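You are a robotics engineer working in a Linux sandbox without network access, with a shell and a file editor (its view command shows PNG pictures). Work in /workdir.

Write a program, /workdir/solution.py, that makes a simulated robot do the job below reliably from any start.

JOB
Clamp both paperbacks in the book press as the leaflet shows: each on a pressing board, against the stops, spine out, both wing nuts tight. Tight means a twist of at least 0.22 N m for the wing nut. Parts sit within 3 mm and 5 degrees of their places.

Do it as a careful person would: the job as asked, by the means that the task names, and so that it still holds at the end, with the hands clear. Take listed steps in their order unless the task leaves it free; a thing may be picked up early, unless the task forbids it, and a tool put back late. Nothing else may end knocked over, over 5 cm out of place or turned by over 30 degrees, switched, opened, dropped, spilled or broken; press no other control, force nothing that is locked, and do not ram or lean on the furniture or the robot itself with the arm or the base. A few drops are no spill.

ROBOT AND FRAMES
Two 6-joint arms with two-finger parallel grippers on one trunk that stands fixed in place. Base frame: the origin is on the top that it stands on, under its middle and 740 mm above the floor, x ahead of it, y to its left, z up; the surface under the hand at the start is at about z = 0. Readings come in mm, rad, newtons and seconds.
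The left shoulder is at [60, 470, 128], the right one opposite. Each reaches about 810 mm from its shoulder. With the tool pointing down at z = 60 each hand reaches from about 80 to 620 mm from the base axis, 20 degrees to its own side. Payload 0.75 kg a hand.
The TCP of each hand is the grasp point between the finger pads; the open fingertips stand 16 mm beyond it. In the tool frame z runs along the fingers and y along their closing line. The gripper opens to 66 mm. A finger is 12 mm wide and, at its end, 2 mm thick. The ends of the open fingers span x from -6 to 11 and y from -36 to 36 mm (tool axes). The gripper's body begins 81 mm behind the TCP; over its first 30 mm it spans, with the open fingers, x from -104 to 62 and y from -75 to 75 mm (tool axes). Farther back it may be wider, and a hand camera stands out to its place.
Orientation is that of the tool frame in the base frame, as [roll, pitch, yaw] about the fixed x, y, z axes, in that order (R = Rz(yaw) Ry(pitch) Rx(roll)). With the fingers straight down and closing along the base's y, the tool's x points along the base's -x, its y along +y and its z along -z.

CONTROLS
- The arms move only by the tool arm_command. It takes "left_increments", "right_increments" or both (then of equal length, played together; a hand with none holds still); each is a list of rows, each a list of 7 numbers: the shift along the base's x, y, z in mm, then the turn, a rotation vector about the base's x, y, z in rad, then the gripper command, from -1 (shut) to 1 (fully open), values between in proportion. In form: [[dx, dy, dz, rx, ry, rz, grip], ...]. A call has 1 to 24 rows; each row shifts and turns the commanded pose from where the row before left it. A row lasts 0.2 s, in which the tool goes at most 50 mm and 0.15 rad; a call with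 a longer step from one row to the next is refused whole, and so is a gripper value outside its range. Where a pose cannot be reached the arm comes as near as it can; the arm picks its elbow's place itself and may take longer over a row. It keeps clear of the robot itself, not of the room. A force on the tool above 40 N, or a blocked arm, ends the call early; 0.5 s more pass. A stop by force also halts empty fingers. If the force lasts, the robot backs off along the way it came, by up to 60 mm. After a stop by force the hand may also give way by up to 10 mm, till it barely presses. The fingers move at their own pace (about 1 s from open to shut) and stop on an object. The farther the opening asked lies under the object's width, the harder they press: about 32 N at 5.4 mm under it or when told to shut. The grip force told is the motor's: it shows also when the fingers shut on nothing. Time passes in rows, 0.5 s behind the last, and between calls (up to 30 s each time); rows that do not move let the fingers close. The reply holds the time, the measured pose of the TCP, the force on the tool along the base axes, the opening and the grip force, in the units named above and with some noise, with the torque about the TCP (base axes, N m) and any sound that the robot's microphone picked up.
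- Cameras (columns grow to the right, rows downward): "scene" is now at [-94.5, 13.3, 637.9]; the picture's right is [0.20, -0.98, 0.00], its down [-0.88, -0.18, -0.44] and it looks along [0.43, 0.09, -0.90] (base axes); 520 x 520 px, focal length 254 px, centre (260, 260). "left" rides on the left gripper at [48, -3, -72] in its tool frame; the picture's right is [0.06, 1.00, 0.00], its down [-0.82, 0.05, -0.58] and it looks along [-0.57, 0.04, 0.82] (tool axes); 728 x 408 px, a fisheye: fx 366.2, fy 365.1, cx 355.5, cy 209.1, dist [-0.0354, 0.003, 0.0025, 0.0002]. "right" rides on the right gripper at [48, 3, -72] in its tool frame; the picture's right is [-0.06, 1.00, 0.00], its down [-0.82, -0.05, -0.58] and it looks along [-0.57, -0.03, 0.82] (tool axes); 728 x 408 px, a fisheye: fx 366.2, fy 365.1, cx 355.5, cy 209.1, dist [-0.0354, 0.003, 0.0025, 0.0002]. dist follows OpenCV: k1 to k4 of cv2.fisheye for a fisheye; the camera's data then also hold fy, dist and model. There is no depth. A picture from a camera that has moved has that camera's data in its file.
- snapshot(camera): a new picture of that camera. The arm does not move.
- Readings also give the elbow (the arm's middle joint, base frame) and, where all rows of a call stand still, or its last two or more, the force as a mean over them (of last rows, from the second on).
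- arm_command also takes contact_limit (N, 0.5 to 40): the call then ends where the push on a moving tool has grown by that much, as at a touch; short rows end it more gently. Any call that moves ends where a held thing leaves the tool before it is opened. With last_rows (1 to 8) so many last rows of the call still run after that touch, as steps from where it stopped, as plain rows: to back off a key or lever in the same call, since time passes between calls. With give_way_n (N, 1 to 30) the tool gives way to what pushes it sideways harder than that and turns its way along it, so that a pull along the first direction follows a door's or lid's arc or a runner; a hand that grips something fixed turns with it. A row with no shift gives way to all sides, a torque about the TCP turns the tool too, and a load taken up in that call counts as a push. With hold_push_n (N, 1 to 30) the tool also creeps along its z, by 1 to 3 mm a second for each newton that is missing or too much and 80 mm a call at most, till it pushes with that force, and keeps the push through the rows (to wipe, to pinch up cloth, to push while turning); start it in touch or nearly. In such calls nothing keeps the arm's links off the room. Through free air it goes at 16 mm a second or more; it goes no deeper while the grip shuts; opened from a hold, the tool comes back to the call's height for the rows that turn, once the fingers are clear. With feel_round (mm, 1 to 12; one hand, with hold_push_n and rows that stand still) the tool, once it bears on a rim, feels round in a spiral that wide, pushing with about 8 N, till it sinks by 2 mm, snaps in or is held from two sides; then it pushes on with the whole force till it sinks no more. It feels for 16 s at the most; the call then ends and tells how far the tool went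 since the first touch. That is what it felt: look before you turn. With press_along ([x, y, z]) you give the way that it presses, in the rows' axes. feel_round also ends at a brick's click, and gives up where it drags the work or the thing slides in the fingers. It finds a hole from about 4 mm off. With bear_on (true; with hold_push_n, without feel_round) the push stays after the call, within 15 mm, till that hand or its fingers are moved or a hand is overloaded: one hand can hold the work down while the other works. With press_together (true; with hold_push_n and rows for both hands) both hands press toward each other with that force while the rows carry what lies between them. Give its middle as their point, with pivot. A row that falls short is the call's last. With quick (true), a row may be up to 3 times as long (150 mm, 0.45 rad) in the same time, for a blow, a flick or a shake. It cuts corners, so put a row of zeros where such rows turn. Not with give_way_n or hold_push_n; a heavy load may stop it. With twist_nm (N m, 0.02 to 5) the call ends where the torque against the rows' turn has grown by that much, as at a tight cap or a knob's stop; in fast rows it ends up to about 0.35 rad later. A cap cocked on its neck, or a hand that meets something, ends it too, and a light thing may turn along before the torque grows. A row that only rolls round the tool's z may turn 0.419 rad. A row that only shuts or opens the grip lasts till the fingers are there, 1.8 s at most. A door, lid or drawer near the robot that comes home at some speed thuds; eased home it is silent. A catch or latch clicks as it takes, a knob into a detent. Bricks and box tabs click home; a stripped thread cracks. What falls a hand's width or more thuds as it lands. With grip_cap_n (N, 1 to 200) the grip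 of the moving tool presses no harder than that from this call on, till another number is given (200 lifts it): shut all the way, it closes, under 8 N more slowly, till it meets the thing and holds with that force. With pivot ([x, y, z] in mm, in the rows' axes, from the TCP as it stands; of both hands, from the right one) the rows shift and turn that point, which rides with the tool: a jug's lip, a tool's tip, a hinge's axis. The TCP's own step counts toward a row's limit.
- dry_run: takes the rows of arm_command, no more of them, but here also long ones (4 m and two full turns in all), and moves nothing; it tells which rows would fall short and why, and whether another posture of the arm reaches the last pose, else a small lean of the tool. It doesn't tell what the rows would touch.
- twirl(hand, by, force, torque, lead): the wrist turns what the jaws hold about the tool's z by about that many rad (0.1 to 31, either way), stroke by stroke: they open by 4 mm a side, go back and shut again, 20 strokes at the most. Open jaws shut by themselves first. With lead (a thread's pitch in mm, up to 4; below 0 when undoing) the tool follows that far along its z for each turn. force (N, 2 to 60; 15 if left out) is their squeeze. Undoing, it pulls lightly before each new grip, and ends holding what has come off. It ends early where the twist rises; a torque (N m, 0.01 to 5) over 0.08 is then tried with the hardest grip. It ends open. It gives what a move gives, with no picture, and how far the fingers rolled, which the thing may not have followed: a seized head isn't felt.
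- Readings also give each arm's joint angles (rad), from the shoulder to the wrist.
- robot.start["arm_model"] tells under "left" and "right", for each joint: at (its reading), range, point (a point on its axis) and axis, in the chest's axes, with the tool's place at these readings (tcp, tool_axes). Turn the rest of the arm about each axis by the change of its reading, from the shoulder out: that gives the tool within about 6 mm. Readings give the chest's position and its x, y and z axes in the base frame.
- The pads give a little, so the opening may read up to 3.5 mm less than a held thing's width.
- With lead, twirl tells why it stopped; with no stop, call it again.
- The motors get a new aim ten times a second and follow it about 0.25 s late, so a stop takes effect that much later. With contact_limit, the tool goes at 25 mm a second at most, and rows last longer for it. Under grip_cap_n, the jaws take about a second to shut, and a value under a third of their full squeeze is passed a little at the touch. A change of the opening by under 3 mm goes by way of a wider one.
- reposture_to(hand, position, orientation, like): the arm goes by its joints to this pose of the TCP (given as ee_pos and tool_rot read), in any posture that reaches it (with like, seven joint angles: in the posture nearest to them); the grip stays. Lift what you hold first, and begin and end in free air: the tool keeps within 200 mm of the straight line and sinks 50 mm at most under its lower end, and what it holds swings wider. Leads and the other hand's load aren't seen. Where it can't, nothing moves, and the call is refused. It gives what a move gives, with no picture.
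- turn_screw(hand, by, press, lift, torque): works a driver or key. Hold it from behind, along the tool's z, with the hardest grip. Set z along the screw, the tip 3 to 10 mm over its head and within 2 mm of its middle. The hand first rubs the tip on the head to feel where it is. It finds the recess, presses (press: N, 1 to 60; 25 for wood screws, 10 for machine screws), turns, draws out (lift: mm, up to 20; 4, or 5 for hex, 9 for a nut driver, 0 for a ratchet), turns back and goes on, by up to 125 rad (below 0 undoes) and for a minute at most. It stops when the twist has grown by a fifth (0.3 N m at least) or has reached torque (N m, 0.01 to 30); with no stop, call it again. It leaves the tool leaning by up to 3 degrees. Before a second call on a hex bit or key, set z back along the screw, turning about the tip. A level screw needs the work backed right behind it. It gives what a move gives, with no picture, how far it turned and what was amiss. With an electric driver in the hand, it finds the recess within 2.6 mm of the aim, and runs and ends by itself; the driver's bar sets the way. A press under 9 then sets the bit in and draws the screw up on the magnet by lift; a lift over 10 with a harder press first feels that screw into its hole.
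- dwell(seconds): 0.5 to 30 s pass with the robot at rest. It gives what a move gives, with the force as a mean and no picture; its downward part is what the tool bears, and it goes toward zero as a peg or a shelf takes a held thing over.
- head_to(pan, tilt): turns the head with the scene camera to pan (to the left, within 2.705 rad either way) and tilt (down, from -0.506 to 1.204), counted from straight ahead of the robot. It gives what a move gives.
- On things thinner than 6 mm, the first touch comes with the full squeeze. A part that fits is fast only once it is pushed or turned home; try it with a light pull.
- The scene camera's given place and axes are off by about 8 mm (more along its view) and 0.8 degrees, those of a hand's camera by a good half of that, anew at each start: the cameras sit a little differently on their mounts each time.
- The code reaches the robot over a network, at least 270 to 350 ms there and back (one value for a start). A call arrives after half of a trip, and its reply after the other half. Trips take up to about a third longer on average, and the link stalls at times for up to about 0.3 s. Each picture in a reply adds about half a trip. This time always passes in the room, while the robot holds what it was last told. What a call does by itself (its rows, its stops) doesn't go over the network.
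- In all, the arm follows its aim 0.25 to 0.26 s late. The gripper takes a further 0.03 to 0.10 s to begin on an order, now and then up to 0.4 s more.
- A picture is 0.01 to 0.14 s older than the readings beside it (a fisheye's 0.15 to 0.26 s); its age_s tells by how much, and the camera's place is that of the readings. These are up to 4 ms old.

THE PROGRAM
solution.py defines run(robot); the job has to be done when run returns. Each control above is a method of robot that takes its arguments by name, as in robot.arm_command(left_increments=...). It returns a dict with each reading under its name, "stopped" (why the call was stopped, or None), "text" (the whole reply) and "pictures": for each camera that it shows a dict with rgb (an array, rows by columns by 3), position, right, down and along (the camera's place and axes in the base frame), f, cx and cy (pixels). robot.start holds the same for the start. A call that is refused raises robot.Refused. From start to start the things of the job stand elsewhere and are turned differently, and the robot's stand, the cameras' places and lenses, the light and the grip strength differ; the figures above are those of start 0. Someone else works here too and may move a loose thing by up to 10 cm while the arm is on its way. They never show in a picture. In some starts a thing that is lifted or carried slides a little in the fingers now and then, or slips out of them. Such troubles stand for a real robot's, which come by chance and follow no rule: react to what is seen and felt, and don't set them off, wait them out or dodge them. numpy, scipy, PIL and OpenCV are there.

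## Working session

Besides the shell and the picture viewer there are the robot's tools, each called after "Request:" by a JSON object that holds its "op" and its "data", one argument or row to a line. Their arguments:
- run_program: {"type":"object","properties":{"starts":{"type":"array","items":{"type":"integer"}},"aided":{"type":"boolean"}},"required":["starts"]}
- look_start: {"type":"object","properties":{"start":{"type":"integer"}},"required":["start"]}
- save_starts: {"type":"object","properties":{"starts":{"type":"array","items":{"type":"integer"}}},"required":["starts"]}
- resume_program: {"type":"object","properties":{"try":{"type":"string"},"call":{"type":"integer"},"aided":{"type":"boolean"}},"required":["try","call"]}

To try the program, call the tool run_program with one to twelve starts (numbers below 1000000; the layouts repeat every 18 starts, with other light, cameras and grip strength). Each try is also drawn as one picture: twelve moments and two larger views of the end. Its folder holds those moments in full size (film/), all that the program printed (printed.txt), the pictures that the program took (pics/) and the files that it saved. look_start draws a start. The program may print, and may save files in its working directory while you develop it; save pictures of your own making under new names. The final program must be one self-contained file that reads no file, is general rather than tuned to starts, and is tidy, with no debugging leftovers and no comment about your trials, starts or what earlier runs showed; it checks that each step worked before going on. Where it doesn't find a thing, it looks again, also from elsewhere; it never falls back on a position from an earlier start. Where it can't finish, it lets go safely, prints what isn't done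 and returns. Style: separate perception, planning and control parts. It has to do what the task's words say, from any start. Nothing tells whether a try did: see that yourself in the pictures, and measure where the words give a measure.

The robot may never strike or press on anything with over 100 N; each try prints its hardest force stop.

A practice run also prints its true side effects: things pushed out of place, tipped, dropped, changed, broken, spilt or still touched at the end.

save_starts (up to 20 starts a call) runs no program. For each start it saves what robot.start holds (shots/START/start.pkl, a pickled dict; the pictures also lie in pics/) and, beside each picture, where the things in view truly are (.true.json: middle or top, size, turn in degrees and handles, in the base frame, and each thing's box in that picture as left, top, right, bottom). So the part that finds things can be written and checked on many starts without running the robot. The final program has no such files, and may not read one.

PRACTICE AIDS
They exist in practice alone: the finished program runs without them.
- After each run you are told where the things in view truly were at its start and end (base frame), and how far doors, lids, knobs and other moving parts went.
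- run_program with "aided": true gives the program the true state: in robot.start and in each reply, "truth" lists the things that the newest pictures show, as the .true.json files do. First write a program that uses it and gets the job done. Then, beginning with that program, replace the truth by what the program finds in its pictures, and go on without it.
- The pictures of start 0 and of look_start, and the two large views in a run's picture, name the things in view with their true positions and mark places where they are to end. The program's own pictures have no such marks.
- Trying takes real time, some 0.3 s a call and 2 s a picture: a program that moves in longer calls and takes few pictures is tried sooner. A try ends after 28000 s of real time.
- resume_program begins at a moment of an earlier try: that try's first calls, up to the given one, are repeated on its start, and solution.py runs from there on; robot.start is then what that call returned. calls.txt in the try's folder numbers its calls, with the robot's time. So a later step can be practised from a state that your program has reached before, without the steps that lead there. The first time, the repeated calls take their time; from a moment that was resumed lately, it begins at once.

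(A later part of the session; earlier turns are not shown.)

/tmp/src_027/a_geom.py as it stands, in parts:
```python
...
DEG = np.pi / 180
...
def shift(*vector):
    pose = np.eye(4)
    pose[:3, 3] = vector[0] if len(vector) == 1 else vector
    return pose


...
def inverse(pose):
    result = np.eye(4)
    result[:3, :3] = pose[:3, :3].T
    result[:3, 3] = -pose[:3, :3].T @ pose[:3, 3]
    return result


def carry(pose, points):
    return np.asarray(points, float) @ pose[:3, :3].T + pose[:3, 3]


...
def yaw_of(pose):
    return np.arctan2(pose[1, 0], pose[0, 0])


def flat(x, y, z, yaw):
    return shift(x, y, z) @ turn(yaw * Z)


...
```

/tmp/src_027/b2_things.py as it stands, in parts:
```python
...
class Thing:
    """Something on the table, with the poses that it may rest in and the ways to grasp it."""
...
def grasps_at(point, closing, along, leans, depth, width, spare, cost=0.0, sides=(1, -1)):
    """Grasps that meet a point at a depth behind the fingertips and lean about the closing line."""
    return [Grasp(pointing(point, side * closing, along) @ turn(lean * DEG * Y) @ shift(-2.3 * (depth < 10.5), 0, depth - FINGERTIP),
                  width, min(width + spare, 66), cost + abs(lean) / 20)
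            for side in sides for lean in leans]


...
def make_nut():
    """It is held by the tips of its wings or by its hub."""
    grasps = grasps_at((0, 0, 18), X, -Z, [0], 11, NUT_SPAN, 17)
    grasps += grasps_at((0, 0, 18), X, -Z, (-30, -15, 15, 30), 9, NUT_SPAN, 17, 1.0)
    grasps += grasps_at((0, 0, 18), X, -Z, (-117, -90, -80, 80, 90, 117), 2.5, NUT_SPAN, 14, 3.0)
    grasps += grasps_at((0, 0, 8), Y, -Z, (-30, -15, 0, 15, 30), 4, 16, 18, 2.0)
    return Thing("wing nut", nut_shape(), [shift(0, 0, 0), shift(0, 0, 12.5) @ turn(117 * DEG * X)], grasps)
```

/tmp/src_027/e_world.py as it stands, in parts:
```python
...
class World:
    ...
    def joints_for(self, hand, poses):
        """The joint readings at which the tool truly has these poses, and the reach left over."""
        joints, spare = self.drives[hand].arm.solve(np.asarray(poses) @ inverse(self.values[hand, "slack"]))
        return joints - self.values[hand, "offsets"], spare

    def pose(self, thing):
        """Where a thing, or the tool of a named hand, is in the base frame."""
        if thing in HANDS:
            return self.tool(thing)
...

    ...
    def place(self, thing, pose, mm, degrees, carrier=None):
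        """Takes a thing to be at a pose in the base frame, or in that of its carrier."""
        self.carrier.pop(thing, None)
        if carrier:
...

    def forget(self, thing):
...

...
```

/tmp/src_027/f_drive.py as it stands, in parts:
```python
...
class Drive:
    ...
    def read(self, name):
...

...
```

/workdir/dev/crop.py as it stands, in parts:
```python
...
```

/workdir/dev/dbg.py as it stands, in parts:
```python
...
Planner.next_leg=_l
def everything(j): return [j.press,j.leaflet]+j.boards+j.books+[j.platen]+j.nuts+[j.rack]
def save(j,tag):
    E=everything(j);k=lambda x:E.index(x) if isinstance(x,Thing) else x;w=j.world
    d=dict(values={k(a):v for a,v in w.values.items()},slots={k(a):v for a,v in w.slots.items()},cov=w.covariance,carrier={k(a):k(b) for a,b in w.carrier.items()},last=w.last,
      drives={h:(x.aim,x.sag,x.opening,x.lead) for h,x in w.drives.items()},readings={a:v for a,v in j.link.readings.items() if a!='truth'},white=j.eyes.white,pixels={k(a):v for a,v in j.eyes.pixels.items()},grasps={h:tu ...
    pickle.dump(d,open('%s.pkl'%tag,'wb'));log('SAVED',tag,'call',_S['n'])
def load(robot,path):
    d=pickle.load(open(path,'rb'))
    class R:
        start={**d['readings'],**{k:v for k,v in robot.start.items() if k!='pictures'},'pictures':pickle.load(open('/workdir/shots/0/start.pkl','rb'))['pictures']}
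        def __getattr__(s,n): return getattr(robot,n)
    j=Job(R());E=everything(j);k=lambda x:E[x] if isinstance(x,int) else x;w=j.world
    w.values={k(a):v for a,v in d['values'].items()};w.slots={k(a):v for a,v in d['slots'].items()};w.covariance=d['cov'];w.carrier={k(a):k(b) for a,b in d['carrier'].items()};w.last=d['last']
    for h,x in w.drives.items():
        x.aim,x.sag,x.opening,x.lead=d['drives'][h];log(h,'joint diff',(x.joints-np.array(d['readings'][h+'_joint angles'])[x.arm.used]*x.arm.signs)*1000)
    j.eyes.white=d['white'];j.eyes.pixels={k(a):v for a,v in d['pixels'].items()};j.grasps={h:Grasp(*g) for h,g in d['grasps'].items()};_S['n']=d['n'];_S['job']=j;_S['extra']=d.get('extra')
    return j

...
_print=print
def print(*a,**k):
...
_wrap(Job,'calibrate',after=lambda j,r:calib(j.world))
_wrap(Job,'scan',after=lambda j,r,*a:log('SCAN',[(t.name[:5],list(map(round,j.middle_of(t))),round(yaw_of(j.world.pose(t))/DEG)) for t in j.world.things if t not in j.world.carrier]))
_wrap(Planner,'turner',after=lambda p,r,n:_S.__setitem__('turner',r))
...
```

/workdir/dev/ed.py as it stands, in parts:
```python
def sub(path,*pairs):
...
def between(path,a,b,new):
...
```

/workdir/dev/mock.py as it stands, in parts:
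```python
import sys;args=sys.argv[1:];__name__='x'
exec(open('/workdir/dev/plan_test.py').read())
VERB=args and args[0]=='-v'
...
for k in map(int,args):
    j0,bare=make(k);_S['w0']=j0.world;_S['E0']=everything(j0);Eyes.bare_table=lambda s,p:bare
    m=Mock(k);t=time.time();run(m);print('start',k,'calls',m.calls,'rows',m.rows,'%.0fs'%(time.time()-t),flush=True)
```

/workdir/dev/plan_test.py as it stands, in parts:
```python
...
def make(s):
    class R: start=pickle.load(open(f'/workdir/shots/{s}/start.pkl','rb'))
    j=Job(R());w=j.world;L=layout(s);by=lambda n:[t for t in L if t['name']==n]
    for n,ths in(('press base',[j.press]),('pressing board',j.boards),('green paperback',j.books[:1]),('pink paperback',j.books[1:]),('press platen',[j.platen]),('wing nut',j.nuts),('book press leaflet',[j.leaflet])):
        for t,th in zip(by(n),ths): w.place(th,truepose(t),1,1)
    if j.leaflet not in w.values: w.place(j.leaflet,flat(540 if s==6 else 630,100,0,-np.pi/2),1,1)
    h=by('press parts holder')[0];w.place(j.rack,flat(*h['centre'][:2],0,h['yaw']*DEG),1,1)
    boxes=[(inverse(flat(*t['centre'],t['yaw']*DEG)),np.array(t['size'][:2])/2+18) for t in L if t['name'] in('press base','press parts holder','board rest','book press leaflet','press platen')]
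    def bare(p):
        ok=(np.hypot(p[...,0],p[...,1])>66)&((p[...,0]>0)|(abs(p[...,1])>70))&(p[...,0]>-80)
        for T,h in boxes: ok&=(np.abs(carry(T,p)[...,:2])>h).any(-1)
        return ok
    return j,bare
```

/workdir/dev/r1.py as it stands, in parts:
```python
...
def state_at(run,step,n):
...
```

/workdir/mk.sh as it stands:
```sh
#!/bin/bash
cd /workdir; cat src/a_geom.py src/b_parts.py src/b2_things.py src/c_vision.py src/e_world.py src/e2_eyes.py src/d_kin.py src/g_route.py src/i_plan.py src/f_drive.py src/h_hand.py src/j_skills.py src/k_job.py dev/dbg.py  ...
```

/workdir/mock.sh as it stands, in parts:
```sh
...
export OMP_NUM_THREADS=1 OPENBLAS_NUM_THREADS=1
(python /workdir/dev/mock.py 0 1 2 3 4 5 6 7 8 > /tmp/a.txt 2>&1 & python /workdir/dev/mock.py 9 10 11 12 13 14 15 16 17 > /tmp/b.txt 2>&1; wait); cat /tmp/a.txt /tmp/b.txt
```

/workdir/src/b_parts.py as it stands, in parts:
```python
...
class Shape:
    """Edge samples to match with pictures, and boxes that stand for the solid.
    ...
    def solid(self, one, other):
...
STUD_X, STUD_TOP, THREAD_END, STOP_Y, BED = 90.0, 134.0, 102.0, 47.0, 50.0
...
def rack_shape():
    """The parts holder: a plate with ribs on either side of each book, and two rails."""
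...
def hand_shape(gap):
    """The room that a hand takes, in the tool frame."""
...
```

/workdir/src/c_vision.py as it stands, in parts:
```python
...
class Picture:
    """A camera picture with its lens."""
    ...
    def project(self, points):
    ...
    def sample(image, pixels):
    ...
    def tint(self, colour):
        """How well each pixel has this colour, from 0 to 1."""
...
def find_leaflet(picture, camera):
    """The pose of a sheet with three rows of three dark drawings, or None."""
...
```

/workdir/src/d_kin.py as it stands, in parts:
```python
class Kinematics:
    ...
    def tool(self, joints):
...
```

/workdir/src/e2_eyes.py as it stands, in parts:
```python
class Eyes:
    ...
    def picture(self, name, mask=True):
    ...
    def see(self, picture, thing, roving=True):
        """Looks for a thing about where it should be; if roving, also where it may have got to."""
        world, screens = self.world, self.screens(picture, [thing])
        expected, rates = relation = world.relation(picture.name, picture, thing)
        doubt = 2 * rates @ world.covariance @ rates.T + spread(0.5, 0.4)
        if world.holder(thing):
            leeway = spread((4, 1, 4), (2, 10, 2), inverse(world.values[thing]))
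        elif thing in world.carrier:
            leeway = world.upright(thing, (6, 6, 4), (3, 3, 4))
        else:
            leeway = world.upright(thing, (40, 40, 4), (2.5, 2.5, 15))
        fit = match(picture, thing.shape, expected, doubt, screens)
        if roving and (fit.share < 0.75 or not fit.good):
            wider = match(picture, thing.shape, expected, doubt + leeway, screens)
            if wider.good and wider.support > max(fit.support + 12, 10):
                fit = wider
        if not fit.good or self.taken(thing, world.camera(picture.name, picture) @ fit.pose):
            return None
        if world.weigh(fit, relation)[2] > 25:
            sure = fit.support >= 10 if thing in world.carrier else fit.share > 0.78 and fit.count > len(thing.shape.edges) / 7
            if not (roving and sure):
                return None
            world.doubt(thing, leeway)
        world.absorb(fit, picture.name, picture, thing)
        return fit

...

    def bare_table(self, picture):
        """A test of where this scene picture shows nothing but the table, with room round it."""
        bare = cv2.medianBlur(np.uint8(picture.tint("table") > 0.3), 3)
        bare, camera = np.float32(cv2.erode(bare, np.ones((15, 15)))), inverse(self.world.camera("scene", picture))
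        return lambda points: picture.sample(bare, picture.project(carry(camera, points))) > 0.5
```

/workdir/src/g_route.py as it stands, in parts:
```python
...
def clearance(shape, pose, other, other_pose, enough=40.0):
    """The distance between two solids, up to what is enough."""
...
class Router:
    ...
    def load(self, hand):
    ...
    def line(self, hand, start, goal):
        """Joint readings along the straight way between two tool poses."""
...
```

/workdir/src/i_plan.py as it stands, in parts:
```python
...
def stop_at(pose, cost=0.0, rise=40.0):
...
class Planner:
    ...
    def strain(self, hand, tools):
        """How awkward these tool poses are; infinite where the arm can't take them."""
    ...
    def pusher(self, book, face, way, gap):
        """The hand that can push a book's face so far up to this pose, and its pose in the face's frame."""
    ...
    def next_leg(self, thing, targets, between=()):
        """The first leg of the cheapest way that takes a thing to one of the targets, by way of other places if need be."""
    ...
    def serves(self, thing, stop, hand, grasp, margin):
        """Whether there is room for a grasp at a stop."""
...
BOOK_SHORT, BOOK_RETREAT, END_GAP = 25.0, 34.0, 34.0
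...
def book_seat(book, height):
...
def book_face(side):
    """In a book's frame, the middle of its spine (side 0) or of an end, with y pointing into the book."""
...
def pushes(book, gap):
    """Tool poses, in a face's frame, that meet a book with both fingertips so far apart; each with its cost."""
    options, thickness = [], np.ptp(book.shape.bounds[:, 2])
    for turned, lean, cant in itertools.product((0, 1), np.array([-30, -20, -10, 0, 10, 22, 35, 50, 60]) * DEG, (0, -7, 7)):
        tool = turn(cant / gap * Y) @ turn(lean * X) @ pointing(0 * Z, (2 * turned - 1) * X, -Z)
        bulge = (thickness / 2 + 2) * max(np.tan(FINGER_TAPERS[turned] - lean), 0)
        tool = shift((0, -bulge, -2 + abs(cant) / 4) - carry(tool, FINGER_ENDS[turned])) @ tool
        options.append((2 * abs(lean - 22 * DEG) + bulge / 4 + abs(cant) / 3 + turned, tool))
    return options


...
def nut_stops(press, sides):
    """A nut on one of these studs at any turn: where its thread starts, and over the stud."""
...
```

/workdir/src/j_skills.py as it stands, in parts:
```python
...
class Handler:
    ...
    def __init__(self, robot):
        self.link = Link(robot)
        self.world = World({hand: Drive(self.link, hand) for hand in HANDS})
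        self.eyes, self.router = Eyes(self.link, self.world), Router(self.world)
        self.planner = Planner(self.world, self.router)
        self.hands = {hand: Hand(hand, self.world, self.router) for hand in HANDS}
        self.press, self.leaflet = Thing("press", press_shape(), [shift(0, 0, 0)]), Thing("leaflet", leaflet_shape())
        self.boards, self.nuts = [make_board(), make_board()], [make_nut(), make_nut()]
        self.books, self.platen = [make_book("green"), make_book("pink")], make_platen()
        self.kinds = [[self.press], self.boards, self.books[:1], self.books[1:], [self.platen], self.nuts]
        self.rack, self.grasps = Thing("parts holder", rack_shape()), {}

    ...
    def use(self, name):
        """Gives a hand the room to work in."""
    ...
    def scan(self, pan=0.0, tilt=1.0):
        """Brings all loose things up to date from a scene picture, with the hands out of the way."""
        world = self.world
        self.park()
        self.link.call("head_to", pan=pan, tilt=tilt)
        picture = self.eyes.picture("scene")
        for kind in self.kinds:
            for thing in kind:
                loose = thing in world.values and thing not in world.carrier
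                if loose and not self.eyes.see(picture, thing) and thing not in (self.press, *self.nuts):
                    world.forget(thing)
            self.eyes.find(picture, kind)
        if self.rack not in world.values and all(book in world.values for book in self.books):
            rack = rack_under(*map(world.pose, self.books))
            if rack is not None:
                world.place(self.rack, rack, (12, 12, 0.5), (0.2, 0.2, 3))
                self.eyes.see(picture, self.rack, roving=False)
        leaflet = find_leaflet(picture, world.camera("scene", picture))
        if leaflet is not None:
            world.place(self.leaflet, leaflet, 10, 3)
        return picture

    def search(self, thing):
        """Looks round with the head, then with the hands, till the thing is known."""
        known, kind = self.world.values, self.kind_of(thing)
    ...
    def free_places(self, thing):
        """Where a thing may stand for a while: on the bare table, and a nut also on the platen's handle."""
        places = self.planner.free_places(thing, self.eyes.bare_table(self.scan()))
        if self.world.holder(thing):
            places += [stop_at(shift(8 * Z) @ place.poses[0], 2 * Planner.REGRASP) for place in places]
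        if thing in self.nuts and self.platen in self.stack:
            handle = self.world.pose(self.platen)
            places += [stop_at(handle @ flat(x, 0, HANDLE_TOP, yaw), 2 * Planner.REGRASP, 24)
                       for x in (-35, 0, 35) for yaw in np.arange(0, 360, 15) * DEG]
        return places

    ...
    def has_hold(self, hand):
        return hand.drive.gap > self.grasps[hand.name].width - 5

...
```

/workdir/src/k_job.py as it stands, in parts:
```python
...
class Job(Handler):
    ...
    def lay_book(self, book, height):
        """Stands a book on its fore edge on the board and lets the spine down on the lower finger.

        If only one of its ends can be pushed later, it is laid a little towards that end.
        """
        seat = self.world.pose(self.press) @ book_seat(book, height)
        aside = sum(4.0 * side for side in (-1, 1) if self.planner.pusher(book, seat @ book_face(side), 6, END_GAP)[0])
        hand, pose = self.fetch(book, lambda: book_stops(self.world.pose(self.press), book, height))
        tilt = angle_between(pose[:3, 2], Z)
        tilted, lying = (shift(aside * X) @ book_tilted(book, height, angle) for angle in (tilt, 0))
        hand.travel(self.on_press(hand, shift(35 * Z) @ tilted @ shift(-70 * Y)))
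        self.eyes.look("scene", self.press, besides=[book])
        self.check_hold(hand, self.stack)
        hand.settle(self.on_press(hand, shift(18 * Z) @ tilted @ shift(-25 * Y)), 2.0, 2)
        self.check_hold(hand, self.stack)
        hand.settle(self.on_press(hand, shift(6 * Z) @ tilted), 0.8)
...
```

```bash
cd /workdir && cat > /tmp/e3.py <<'E'
exec(open('/workdir/dev/ed.py').read())
sub('src/e2_eyes.py','fit.count > len(thing.shape.edges) / 7','fit.count > min(len(thing.shape.edges) / 7, 130)')
sub('src/i_plan.py','abs(cant) / 3 + turned, tool','abs(cant) / 3 + 2.5 * turned, tool')
sub('src/k_job.py','''        If only one of its ends can be pushed later, it is laid a little towards that end.
        """
        seat = self.world.pose(self.press) @ book_seat(book, height)
        aside = sum(4.0 * side for side in (-1, 1) if self.planner.pusher(book, seat @ book_face(side), 6, END_GAP)[0])
''','''        If only one of its ends is easy to push later, it is laid a little towards that end.
        """
        seat = self.world.pose(self.press) @ book_seat(book, height)
        tools = {side: self.planner.pusher(book, seat @ book_face(side), 6, END_GAP)[1] for side in (-1, 1)}
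        aside = sum(3.0 * side for side, tool in tools.items() if tool is not None and tool[1, 2] > -0.25)
''')
E
python /tmp/e3.py; ./mk.sh; awk '/^\[39[5-9]\]/,0' runs/027_start41/log.txt | sed -E 's/ +/ /g' | grep -vE "see scene|see .* (pressing|pink|green|platen|press)" | cut -c1-220 | head -36; ls runs/027_start41 | grep -E "ov_04[0-3]" | tr '\n' ' '
```

```text
[396] SCAN [('press', [367, 21, 67], -169), ('parts', [357, -219, 15], -90), ('leafl', [634, 60, 133], -85)]
[398] SCAN [('press', [367, 21, 67], -169), ('parts', [358, -219, 15], -90), ('leafl', [634, 60, 133], -85), ('wing ', [539, -298, 22], -70)]
[401] EXAMINE [('wing ', [278, 4, 134], -2, np.float64(1.0)), ('wing ', [552, -303, 10], 105, np.float64(1.0))]
[401] PLAN wing nut places 0 0.0s ('right', 'grasp', [31], 'final', array([455.2, 38.6, 128.4, -0.1, -0.3, 41.1]))
[404] see right wing nut OK (128 0.92 0.69) chi 3 d [-1.3 1.5 -0.3 1. -0.5 0.2] at [ 551. -303.3 10.1] yaw 105.6 up [-0.3 0.4 57.3] 
[404] see right parts holder OK (136 0.95 0.82) chi 5 d [ 2.1 0.2 -0.5 -0.1 0.6 -0.1] at [ 357.3 -219.2 15.3] yaw -89.7 up [ 0.1 -0. 57.3] 
[406] see right wing nut OK (128 0.95 0.67) chi 2 d [-1.1 0.2 0.2 0.3 -0.1 -0.2] at [ 550. -302.5 10.8] yaw 105.4 up [-0.1 0.4 57.3] 
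[406] see right parts holder OK (65 1.00 0.28) chi 1 d [-0.2 -0.1 0.1 -0.6 -0. -0. ] at [ 357.2 -219.3 15.2] yaw -89.7 up [ 0.1 -0. 57.3] 
[407] STOPPED arm_command stopped in row 7 (right hand): the force on the tool passed its limit at 40 N (the readings are from after the stop); the commanded pose is now the measured one
[407] PRINT Trouble: the right hand was stopped in row 7 (right hand): the force on the tool passed its limit at 40 N (the readings are from after the stop); the commanded pose is now the measured one.
[407] CLEAR left at [265.6 498. 305.9] F [ 1.8 -0.4 2. ] T [-0.07 0.32 -0.01] gap 23.6 0.1
[408] CLEAR right at [ 568.2 -337. 65.9] F [0.5 0.9 0.7] T [-0.65 -0.45 -0.16] gap 33.8 0.1
[411] PLAN wing nut places 0 0.1s ('right', 'grasp', [31], 'final', array([454.7, 37.9, 128.5, -0.1, -0.2, 41. ]))
[414] see right wing nut OK (128 0.91 0.64) chi 1 d [-0.4 0.4 -0.8 0.1 0. -0.2] at [ 549.9 -302.6 10.8] yaw 105.4 up [-0.2 0.4 57.3] 
[414] see right parts holder OK (138 0.98 0.92) chi 1 d [-0. -0.1 -0.1 -0.2 -0.6 0.2] at [ 357.3 -219.2 15.2] yaw -89.7 up [ 0.1 0. 57.3] 
[416] see right wing nut OK (127 0.95 0.67) chi 2 d [-0.5 0.7 -0.6 0.5 -0.1 0.3] at [ 549.9 -302.7 10.5] yaw 105.4 up [ 0. 0.4 57.3] 
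[416] see right parts holder OK (64 1.00 0.37) chi 1 d [-0. -0.2 0.3 -0.5 0.1 -0. ] at [ 357.2 -219.3 15.2] yaw -89.7 up [ 0.2 0. 57.3] 
[417] STOPPED arm_command stopped in row 8 (right hand): the force on the tool passed its limit at 40 N (the readings are from after the stop); the commanded pose is now the measured one
[417] PRINT Trouble: the right hand was stopped in row 8 (right hand): the force on the tool passed its limit at 40 N (the readings are from after the stop); the commanded pose is now the measured one.
[417] CLEAR left at [265.8 498.5 306.5] F [-0.5 2.4 -1.4] T [-0.04 -0.18 -0.04] gap 23.6 0.0
[418] CLEAR right at [ 568.3 -338.5 65.3] F [2.4 0. 2.4] T [-0.6 -0.2 -0.06] gap 33.8 0.0
[421] PLAN wing nut places 0 0.0s None
[425] SCAN [('press', [367, 21, 67], -169), ('parts', [357, -219, 15], -90), ('leafl', [634, 60, 133], -85), ('wing ', [550, -303, 11], 105)]
[425] PLAN wing nut places 4364 2.1s ('right', 'grasp', [31], 'final', array([454.8, 38. , 128.5, -0.1, -0.2, 41. ]))
[427] see right wing nut OK (128 0.96 0.61) chi 3 d [-1.3 0.9 -0.6 -0.1 0.1 -0.3] at [ 549.8 -303. 10.8] yaw 105.3 up [-0. 0.3 57.3] 
[427] see right parts holder OK (143 0.99 0.90) chi 1 d [ 0.1 -0.3 -0.8 0.2 -0.5 0.1] at [ 357. -219.4 15.2] yaw -89.8 up [ 0.2 0. 57.3] 
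[429] see right wing nut OK (127 0.93 0.66) chi 2 d [-0.7 0.5 -0.2 0.4 0. 0.2] at [ 549.7 -303. 10.8] yaw 105.3 up [ 0.1 0.3 57.3] 
[429] see right parts holder OK (65 0.98 0.35) chi 1 d [-0.2 -0.1 0.2 -0.5 0. -0.1] at [ 357. -219.4 15.2] yaw -89.8 up [ 0.2 0. 57.3] 
[430] STOPPED arm_command stopped in row 7 (right hand): the force on the tool passed its limit at 40 N (the readings are from after the stop); the commanded pose is now the measured one
[430] PRINT Trouble: the right hand was stopped in row 7 (right hand): the force on the tool passed its limit at 40 N (the readings are from after the stop); the commanded pose is now the measured one.
[430] CLEAR left at [265.7 498.3 307.1] F [-0.5 -0.8 -0.7] T [-0.04 -0.04 -0.03] gap 23.6 0.1
[431] CLEAR right at [ 566.9 -338.3 65.7] F [-4. -0.7 1.4] T [-0.68 -0.49 -0.23] gap 33.8 0.1
[434] PLAN wing nut places 0 0.0s None
[438] SCAN [('press', [367, 21, 67], -169), ('parts', [357, -219, 15], -90), ('leafl', [634, 60, 133], -85), ('wing ', [550, -303, 11], 105)]
[438] PLAN wing nut places 4366 2.9s ('right', 'grasp', [0], 'via', array([130., 30., 0., 0., 0., 30.]))
[441] see right wing nut OK (150 0.99 0.48) chi 1 d [-0.2 -0.5 -0.9 0.2 0.3 0.2] at [ 549.8 -303.1 10.7] yaw 105.4 up [ 0.1 0.4 57.3] 
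ov_0404_right.jpg ov_0406_right.jpg ov_0414_right.jpg ov_0416_right.jpg ov_0425_scene.jpg ov_0427_right.jpg ov_0429_right.jpg ov_0438_scene.jpg 
```

```bash
cd /workdir && python dev/mont.py /tmp/v.png 2 1 0 runs/027_start41/ov_0406_right.jpg runs/027_start41/ov_0404_right.jpg >/dev/null; python dev/crop.py /tmp/v2.png 3 240 130 520 330 runs/027_start41/ov_0425_scene.jpg; python - <<'E'
import json,glob
for s in range(18):
    T={}
    for f in glob.glob(f'/workdir/shots/{s}/pics/*.true.json'):
        for t in json.load(open(f))['things']: T[(t['name'],tuple(t['centre']))]=t
    if s in(0,5,6): print(s,[(t['name'],t['centre'],t['size']) for t in T.values() if t['name'] not in('wing nut','pressing board','green paperback','pink paperback','press platen','press base')])
E
```

```text
0 [('press parts holder', [289.0, -204.0, 15.0], [240.0, 280.0, 30.0]), ('book press leaflet', [556.0, -6.0, 133.0], [420.0, 193.0, 265.0]), ('chalk packet', [630.0, -385.0, 70.0], [85.0, 95.0, 28.0]), ('eraser packet', [630.0, -385.0, 42.0], [85.0, 95.0, 28.0]), ('staple packet', [630.0, -385.0, 14.0], [85.0, 95.0, 28.0]), ('book pocket packet', [610.0, -505.0, 85.0], [110.0, 130.0, 34.0]), ('board rest', [296.0, 384.0, 11.0], [240.0, 220.0, 22.0]), ('carbon paper packet', [610.0, -505.0, 51.0], [110.0, 130.0, 34.0])]
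5 [('press parts holder', [355.0, -220.0, 15.0], [240.0, 280.0, 30.0]), ('book press leaflet', [614.0, 57.0, 133.0], [420.0, 193.0, 265.0]), ('book pocket packet', [660.0, -505.0, 85.0], [110.0, 130.0, 34.0]), ('chalk packet', [680.0, -385.0, 70.0], [85.0, 95.0, 28.0]), ('eraser packet', [680.0, -385.0, 42.0], [85.0, 95.0, 28.0]), ('carbon paper packet', [660.0, -505.0, 51.0], [110.0, 130.0, 34.0]), ('staple packet', [680.0, -385.0, 14.0], [85.0, 95.0, 28.0]), ('receipt slip packet', [660.0, -505.0, 17.0], [110.0, 130.0, 34.0])]
6 [('board rest', [311.0, 335.0, 11.0], [240.0, 220.0, 22.0]), ('drawing pin packet', [680.0, 475.0, 70.0], [85.0, 95.0, 28.0]), ('price tag packet', [660.0, 595.0, 85.0], [110.0, 130.0, 34.0]), ('paper clip packet', [680.0, 475.0, 42.0], [85.0, 95.0, 28.0]), ('index card packet', [660.0, 595.0, 51.0], [110.0, 130.0, 34.0]), ('rubber band packet', [680.0, 475.0, 14.0], [85.0, 95.0, 28.0]), ('envelope packet', [660.0, 595.0, 17.0], [110.0, 130.0, 34.0]), ('press parts holder', [353.0, -269.0, 15.0], [240.0, 280.0, 30.0])]
```

View /tmp/v2.png

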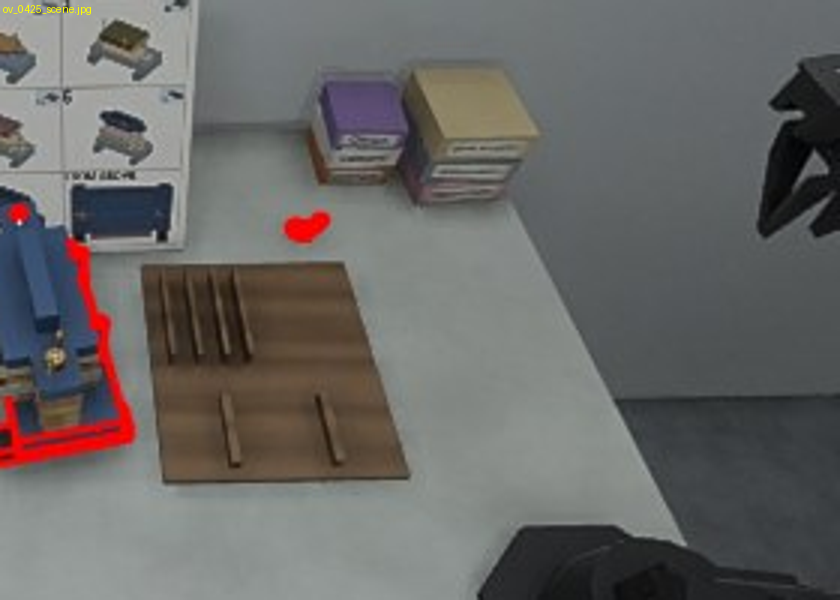

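```bash
cd /workdir && cat > /tmp/e4.py <<'E'
exec(open('/workdir/dev/ed.py').read())
between('src/e2_eyes.py','    def bare_table(self','\0' and None,'''    def bare_table(self, picture, margin):
        """A test of where this scene picture shows nothing but the table, with so many pixels of room round it."""
        bare = cv2.medianBlur(np.uint8(picture.tint("table") > 0.3), 3)
        bare = cv2.erode(cv2.morphologyEx(bare, cv2.MORPH_OPEN, np.ones((9, 9))), np.ones((2 * margin + 1,) * 2))
        camera = inverse(self.world.camera("scene", picture))
        return lambda points: picture.sample(np.float32(bare), picture.project(carry(camera, points))) > 0.5


''')
open('src/c_vision.py','a').write('''def clutter_shape(bare, leaflet):
    """Whatever hides the table along the wall on either side of the leaflet, in the leaflet's frame."""
    shape, depths = Shape(), np.arange(-60, 81, 10)
    for x in np.outer((-1, 1), np.arange(280, 700, 30)).ravel():
        open_to = depths[bare(carry(leaflet, [(x, depth, 0) for depth in depths]))].max(initial=-70)
        shape.solid((x - 15, open_to + 5, 0), (x + 15, 120, 105))
    return shape


''')
sub('src/j_skills.py','self.eyes.bare_table(self.scan())','self.eyes.bare_table(self.scan(), 7)',
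'''            world.place(self.leaflet, leaflet, 10, 3)
''','''            world.place(self.leaflet, leaflet, 10, 3)
            if not pan:
                self.clutter.shape = clutter_shape(self.eyes.bare_table(picture, 1), leaflet)
                world.place(self.clutter, leaflet, 10, 3)
''',
'''        self.rack, self.grasps = Thing("parts holder", rack_shape()), {}''','''        self.rack, self.clutter, self.grasps = Thing("parts holder", rack_shape()), Thing("clutter", Shape()), {}''')
E
python /tmp/e4.py; tail -c 300 src/c_vision.py | cat -A | tail -4; ./mk.sh; cat > /tmp/t3.py <<'E'
exec(open('/workdir/dev/r1.py').read())
j=state_at('027_start41',7,407);w=j.world
P=Shape();P.solid((637,-432,0),(722,-337,84));P.solid((605,-570,0),(715,-440,102))
nut=flat(550,-303,-1,105.4*DEG)
for back in(45,35,24,0): _print(back,clearance(hand_shape(34),nut@j.nuts[0].grasps[31].pose@shift(-back*Z),P,np.eye(4)))
from PIL import Image
ims=[]
for run in ['027_start41','027_start40','027_start42','027_start36','027_start49','027_start43','027_start44','027_start46','027_start53']:
    R='/workdir/runs/'+run;f=sorted([f for f in glob.glob(R+'/pics/*scene.png') if '/000' not in f],key=lambda f:int(os.path.basename(f).split('_')[0]))[0]
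    d=json.load(open(f[:-4]+'.json'));d=d.get('camera',d) if isinstance(d.get('camera'),dict) else d;d['rgb']=np.array(Image.open(f).convert('RGB'))
    sv=pickle.load(open(R+'/step1.pkl','rb'));p=Picture(d,sv['white']['scene']);cam=p.given_pose;w.values['scene']=np.eye(4)
    L=find_leaflet(p,cam);bare=j.eyes.bare_table(p,1);s=clutter_shape(bare,L);im=cv2.resize(d['rgb'],None,fx=1.5,fy=1.5)
    for lo,hi in s.boxes:
        for z in(0,105):
            q=p.project(carry(inverse(cam)@L,[(lo[0],lo[1],z),(hi[0],lo[1],z)]))*1.5;cv2.line(im,*[tuple(map(int,x)) for x in q],(255,0,0) if z==0 else (0,255,0),1)
    ims.append(im[170:400,60:720])
Image.fromarray(np.vstack([np.hstack(ims[i:i+2]) for i in(0,2,4,6)])).save('/tmp/v.png')
E
python /tmp/t3.py
```

```text
        shape.solid((x - 15, open_to + 5, 0), (x + 15, 120, 105))$
    return shape$
$
$
45 -16.687343705522196
35 -15.91152432614814
24 -15.91152432614814
0 -15.225963106952918
```

View /tmp/v.png

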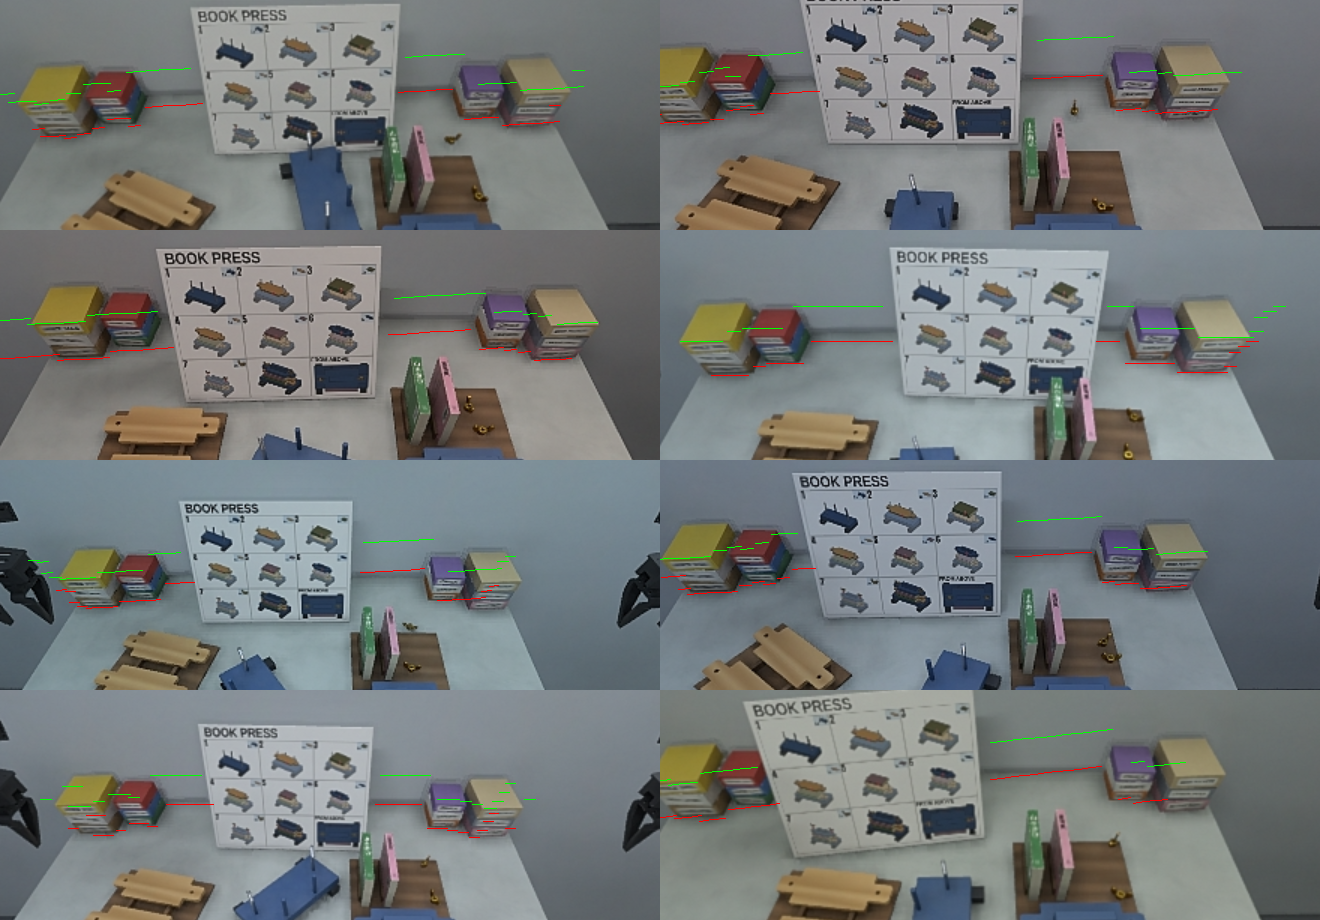

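```bash
cd /workdir && python - <<'E'
import json,glob
for s in range(18):
    T={}
    for f in glob.glob(f'/workdir/shots/{s}/pics/*.true.json'):
        for t in json.load(open(f))['things']: T[(t['name'],tuple(t['centre']))]=t
    print(s,[(t['name'][-7:],t['centre'][:2],t['yaw']) for t in T.values() if t['name'] in('book press leaflet','chalk packet','drawing pin packet')],end='; ')
E
grep -h SCAN runs/027_*/log.txt | grep -oE "'leafl', \[[0-9, -]+\], -?[0-9]+" | sort | uniq -c | sort -rn | head -20
```

```text
0 [('leaflet', [556.0, -6.0], -93.0), (' packet', [630.0, -385.0], -93.0)]; 1 [('leaflet', [622.0, 133.0], -91.0), (' packet', [680.0, -335.0], -93.0)]; 2 [('leaflet', [619.0, 101.0], -91.0)]; 3 [('leaflet', [612.0, 102.0], -91.0), (' packet', [680.0, -335.0], -93.0)]; 4 [('leaflet', [615.0, 143.0], -90.0), (' packet', [680.0, -335.0], -93.0)]; 5 [('leaflet', [614.0, 57.0], -90.0), (' packet', [680.0, -385.0], -93.0)]; 6 [(' packet', [680.0, 475.0], -91.0)]; 7 [('leaflet', [600.0, 180.0], -89.0)]; 8 [('leaflet', [627.0, 114.0], -91.0)]; 9 []; 10 [('leaflet', [580.0, 232.0], -83.0), (' packet', [680.0, -335.0], -93.0)]; 11 [('leaflet', [616.0, 159.0], -92.0), (' packet', [680.0, -335.0], -93.0)]; 12 [('leaflet', [608.0, 183.0], -89.0)]; 13 [('leaflet', [629.0, 164.0], -89.0), (' packet', [680.0, -335.0], -93.0)]; 14 [('leaflet', [534.0, 194.0], -85.0), (' packet', [630.0, -335.0], -93.0)]; 15 [('leaflet', [612.0, 133.0], -90.0)]; 16 [('leaflet', [615.0, 79.0], -89.0), (' packet', [680.0, -335.0], -93.0)]; 17 [('leaflet', [621.0, 43.0], -88.0), (' packet', [680.0, -385.0], -93.0)];      21 'leafl', [634, 164, 133], -90
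      9 'leafl', [618, 188, 133], -85
      8 'leafl', [642, 164, 133], -85
      7 'leafl', [626, 140, 133], -90
      5 'leafl', [650, 164, 133], -85
      5 'leafl', [642, 116, 133], -90
      5 'leafl', [634, 60, 133], -85
      4 'leafl', [634, 164, 133], -85
      4 'leafl', [570, -4, 133], -90
      3 'leafl', [594, 236, 133], -80
      2 'leafl', [634, 156, 133], -85
      2 'leafl', [562, 100, 133], -85
      2 'leafl', [546, 196, 133], -85
      1 'leafl', [642, 148, 133], -85
      1 'leafl', [634, 68, 133], -85
      1 'leafl', [634, 52, 133], -85
      1 'leafl', [634, 156, 133], -90
      1 'leafl', [634, 148, 133], -90
      1 'leafl', [634, 132, 133], -90
      1 'leafl', [626, 68, 133], -90
```

```bash
cd /workdir && cat > /tmp/e5.py <<'E'
exec(open('/workdir/dev/ed.py').read())
between('src/c_vision.py','def clutter_shape',None,'''def clutter_shape(bare, leaflet):
    """Whatever hides the back of the table on either side of the leaflet, in the base frame."""
    shape, depths = Shape(), np.arange(520, 721, 10)
    for y in range(-690, 700, 30):
        if leaflet is None or abs(y - leaflet[1, 3]) > 280:
            open_to = depths[bare(np.outer(depths, X) + y * Y)].max(initial=510)
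            shape.solid((open_to + 5, y - 15, 0), (740, y + 15, 105))
    return shape


''')
sub('src/j_skills.py','''            if not pan:
                self.clutter.shape = clutter_shape(self.eyes.bare_table(picture, 1), leaflet)
                world.place(self.clutter, leaflet, 10, 3)
''','''        if not pan:
            self.clutter.shape = clutter_shape(self.eyes.bare_table(picture, 1), world.values.get(self.leaflet))
            world.place(self.clutter, np.eye(4), 10, 3)
''')
sub('dev/dbg.py','+j.nuts+[j.rack]','+j.nuts+[j.rack,j.clutter]','n=_S[\'n\'],extra=','clutter=j.clutter.shape.boxes,n=_S[\'n\'],extra=',"    j.eyes.white=d['white'];","    j.clutter.shape.boxes=d.get('clutter',j.clutter.shape.boxes);j.eyes.white=d['white'];",
"for t in j.world.things if t not in j.world.carrier]))","for t in j.world.things if t not in j.world.carrier and t is not j.clutter]))")
sub('dev/plan_test.py',"    boxes=[(inverse(","""    wall=675 if s in(0,14) else 725;end=-385 if s in(0,5,17) else -435 if s in(6,9) else -335
    for a,b in(((wall-95,end-60,0),(740,end+55,105)),((wall-125,end-200,0),(740,end-60,105)),((wall-95,420,0),(740,530,105)),((wall-125,530,0),(740,670,105))): j.clutter.shape.solid(a,b)
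    w.place(j.clutter,np.eye(4),1,1)
    boxes=[(inverse(""")
sub('dev/mock.py',"Eyes.bare_table=lambda s,p:bare","Eyes.bare_table=lambda s,p,m:bare;clutter_shape=lambda *a:j0.clutter.shape")
E
python /tmp/e5.py; ./mk.sh; awk '/^\[36[0-9]\]/,0' runs/027_start43/log.txt | sed -E 's/ +/ /g' | grep -vE "see scene|see .* (pressing|pink|green|platen|press)" | cut -c1-200 | head -14; cat > dev/n6.py <<'E'
import sys;args=sys.argv[1:];__name__='x'
exec(open('/workdir/dev/plan_test.py').read())
rng=np.random.default_rng(int(args[0]));fails=0;N=int(args[1]);use=collections.Counter()
for k in range(N):
    s=int(rng.integers(18));j,bare=make(s);w=j.world;nut=j.nuts[1];R=w.pose(j.rack);w.forget(j.nuts[0]);h=BED
    for t,th in zip((j.boards[0],j.books[0],j.boards[1],j.books[1],j.platen),(9,20,9,17,16)):
        w.place(t,book_seat(t,h) if t in j.books else flat(0,0,h,0),1,1,j.press);h+=th
    while True:
        p=w.pose(nut)[:3,3]+np.r_[rng.uniform(-90,90,2),0];lying=rng.random()<.25;q=carry(inverse(R),p);on=abs(q[0])<120 and abs(q[1])<140
        T=flat(*p[:2],8*on,rng.uniform(0,6.3))@nut.rests[int(lying)];ribs=Shape();ribs.boxes=j.rack.shape.boxes[int(on):]
        if clearance(nut.shape,T,ribs,R)>1 and all(clearance(nut.shape,T,t.shape,w.pose(t))>5 for t in(j.press,j.leaflet,j.clutter)): break
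    w.place(nut,T,1,1);t=time.time();tg=nut_stops(w.pose(j.press),[rng.choice((-1,1))]);leg=j.planner.next_leg(nut,tg)
    if not leg:
        j.scan=lambda:None;j.eyes.bare_table=lambda p,m:bare;leg=j.planner.next_leg(nut,tg,j.free_places(nut))
    if leg: use[[i for i,g in enumerate(nut.grasps) if g is leg.grasp][0]]+=1
    else: fails+=1;_print('FAIL',s,'at',T[:2,3],'in rack',q[:2],'yaw %.0f'%(yaw_of(inverse(R)@T)/DEG),'lying' if lying else '','%.0fs'%(time.time()-t))
_print(fails,'of',N,sorted(use.items()))
E
(OMP_NUM_THREADS=1 python dev/n6.py 1 40 > /tmp/a.txt & OMP_NUM_THREADS=1 python dev/n6.py 2 40 > /tmp/b.txt; wait); cat /tmp/a.txt /tmp/b.txt
```

```text
[361] see left wing nut OK (148 0.81 0.41) chi 1 d [ 0.2 -0.1 0.6 0.1 -0. -5.1] at [323.6 46.7 135.8] yaw 6.9 up [-1.1 -0.2 57.3] 
[361] INSPECT wing nut True [ 90.3 0.2 123.7 0.3 -0.4 27.5]
[366] TURN 0 left lean 0 limit None False level 123.1 off [-0.4 0.1 9.1] 227:0.07 204:-0.02
[366] STEP 7 screw_on t 897.3 cpu 126
[366] SAVED step7 call 366
[366] PLAN wing nut places 0 0.1s ('right', 'grasp', [5], 'final', array([154.8, 109.9, 127.6, -0. , -0.5, 24.4]))
[370] see right wing nut OK (144 0.00 0.00) (72 0.82 0.66) chi 4105 d [ 94.5 -20.5 8.5 -0.1 -0.9 25.4] at [ 380.8 -171.3 21.8] yaw 153.4 up [-0.9 0.4 57.3] 
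[370] see right parts holder OK (185 0.92 0.85) chi 6 d [-0.9 0.4 2.5 0.2 0. -0. ] at [ 358.3 -167.8 16.1] yaw -89.5 up [-0.5 0.3 57.3] 
[370] PLAN wing nut places 0 0.1s None
[373] SCAN [('press', [240, 79, 67], -21), ('parts', [358, -168, 16], -89), ('leafl', [618, 188, 133], -85), ('wing ', [382, -173, 24], 154)]
[373] PLAN wing nut places 3521 2.0s None
[373] PRINT Trouble: no hand can bring the wing nut to its place.
[373] CLEAR left at [264.8 496.6 305.3] F [6. 0.9 2.1] T [ 0.02 -0.18 -0.05] gap 23.7 0.0
[374] CLEAR right at [ 268.3 -498.5 308.8] F [6.3 0.5 5.5] T [-0.03 0.27 -0.03] gap 60.0 0.0
FAIL 6 at [ 409.5 -272.4] in rack [ 3.4 56.5] yaw -114  3s
FAIL 3 at [ 632.1 -188.2] in rack [ -1.  291.5] yaw -105  2s
2 of 40 [(0, 10), (1, 3), (2, 7), (3, 1), (4, 4), (5, 2), (7, 1), (9, 1), (11, 3), (19, 1), (20, 2), (22, 1), (25, 1), (28, 1)]
FAIL 4 at [ 679.3 -222.7] in rack [ 54.  327.3] yaw -55  2s
FAIL 9 at [ 492.7 -263.5] in rack [ -6.5 136.7] yaw -101 lying 3s
FAIL 14 at [ 501.4 -112.2] in rack [-59.  203.5] yaw -52 lying 3s
3 of 40 [(0, 6), (1, 1), (2, 5), (4, 3), (5, 1), (6, 1), (10, 5), (11, 6), (20, 1), (21, 2), (22, 3), (27, 2), (30, 1)]
```

```bash
cd /workdir && cat > /tmp/e6.py <<'E'
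exec(open('/workdir/dev/ed.py').read())
sub('src/b2_things.py','''    """It is held by the tips of its wings or by its hub."""''','''    """It is held by the tips of its wings or by its hub; in a tight spot with less opening, or by one wing."""''',
'''4, 16, 18, 2.0)
''','''4, 16, 18, 2.0)
    grasps += [grasp._replace(opening=grasp.width + 7, cost=grasp.cost + 5) for grasp in grasps]
    for side in (-1, 1):
        grasps += grasps_at((side * 16, 0, 18), Y, -Z, (-25, 0, 25), 5, 4, 11, 16.0)
''')
sub('src/j_skills.py','return hand.drive.gap > self.grasps[hand.name].width - 5','return hand.drive.gap > max(self.grasps[hand.name].width - 5, 1.0)')
E
python /tmp/e6.py; ./mk.sh; (OMP_NUM_THREADS=1 python dev/n6.py 1 60 > /tmp/a.txt & OMP_NUM_THREADS=1 python dev/n6.py 2 60 > /tmp/b.txt; wait); cat /tmp/a.txt /tmp/b.txt
```

```text
FAIL 3 at [ 632.1 -188.2] in rack [ -1.  291.5] yaw -105  5s
FAIL 2 at [ 564.8 -169. ] in rack [ 18.7 210.5] yaw 130 lying 4s
FAIL 6 at [ 373.  -290.1] in rack [21.1 20. ] yaw 178 lying 6s
FAIL 3 at [ 647.3 -199.4] in rack [  9.3 307.2] yaw -107 lying 4s
4 of 60 [(0, 12), (1, 3), (2, 9), (3, 1), (4, 5), (5, 2), (6, 1), (7, 1), (9, 1), (11, 4), (19, 1), (20, 1), (22, 6), (25, 1), (27, 2), (28, 1), (43, 2), (51, 1), (65, 1), (69, 1)]
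FAIL 4 at [ 679.3 -222.7] in rack [ 54.  327.3] yaw -55  5s
FAIL 9 at [ 492.7 -263.5] in rack [ -6.5 136.7] yaw -101 lying 10s
FAIL 14 at [ 501.4 -112.2] in rack [-59.  203.5] yaw -52 lying 6s
3 of 60 [(0, 10), (1, 1), (2, 8), (4, 5), (5, 2), (6, 3), (8, 1), (10, 6), (11, 8), (20, 2), (21, 1), (22, 4), (27, 2), (30, 1), (43, 3)]
```

```bash
cd /workdir && cat > /tmp/t4.py <<'E'
__name__='x'
exec(open('/workdir/dev/plan_test.py').read())
for s,p,yaw in((14,(501.4,-112.2),-52),(2,(564.8,-169),130)):
    j,bare=make(s);w=j.world;nut=j.nuts[1];R=w.pose(j.rack);w.forget(j.nuts[0]);h=BED
    for t,th in zip((j.boards[0],j.books[0],j.boards[1],j.books[1],j.platen),(9,20,9,17,16)):
        w.place(t,book_seat(t,h) if t in j.books else flat(0,0,h,0),1,1,j.press);h+=th
    T=flat(*p,0,yaw*DEG+yaw_of(R))@nut.rests[1];w.place(nut,T,1,1)
    for i in range(10,22):
        g=nut.grasps[i];tools=np.concatenate([stop_at(T).poses@g.pose,[T@g.pose@shift(-30*Z)]]);q,sp=w.joints_for('right',tools)
        if tools[0][2,2]<-.5: _print(s,i,j.planner.strain('right',tools),sp,q[0]/DEG,j.planner.serves(nut,stop_at(T),'right',g,-.5))
E
python /tmp/t4.py
```

```text
14 10 [3.2 3.5 inf 3.7] [29.4 26.  21.9 24. ] [ 40.9  52.1  47.1   0.   80.8 -85.1] True
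14 11 [inf inf inf inf] [16.7 14.1 10.9  9.7] [ 50.3  59.1  38.2 -26.1  89.9 -74. ] False
14 12 [inf inf inf inf] [10.1  8.2  5.7  2.2] [ 53.2  64.   32.2 -35.3  95.2 -72.4] False
14 19 [inf inf inf inf] [10.9  9.   6.4  3.1] [ 52.9  63.3  33.  -35.3  94.9 107.4] False
14 20 [inf inf inf inf] [17.4 14.8 11.5 10.4] [ 49.9  58.5  38.8 -26.1  89.7 105.7] False
14 21 [3.2 3.5 inf 3.6] [29.8 26.4 22.2 24.4] [40.4 52.  47.3  0.  80.7 94.4] True
2 10 [inf inf inf inf] [8.1 4.8 0.8 2.9] [29.1 60.9 30.  -0.  89.1 78.1] False
2 11 [inf inf inf inf] [-15.9 -18.3 -21.3 -24.1] [ 20.3  72.8  11.2  26.  104.7  74. ] False
2 12 [inf inf inf inf] [-25.8 -27.6 -29.9 -35.3] [ 17.6  74.7  11.2  35.3 107.2  73.4] False
2 19 [inf inf inf inf] [-24.6 -26.4 -28.9 -34.1] [  17.9   74.4   11.2   35.4  107.2 -106.2] False
2 20 [inf inf inf inf] [-14.7 -17.1 -20.2 -22.9] [  20.6   72.6   11.2   26.1  104.7 -105.5] False
2 21 [inf inf inf inf] [9.  5.7 1.7 3.8] [  29.5   60.4   31.    -0.    88.6 -101.5] False
```

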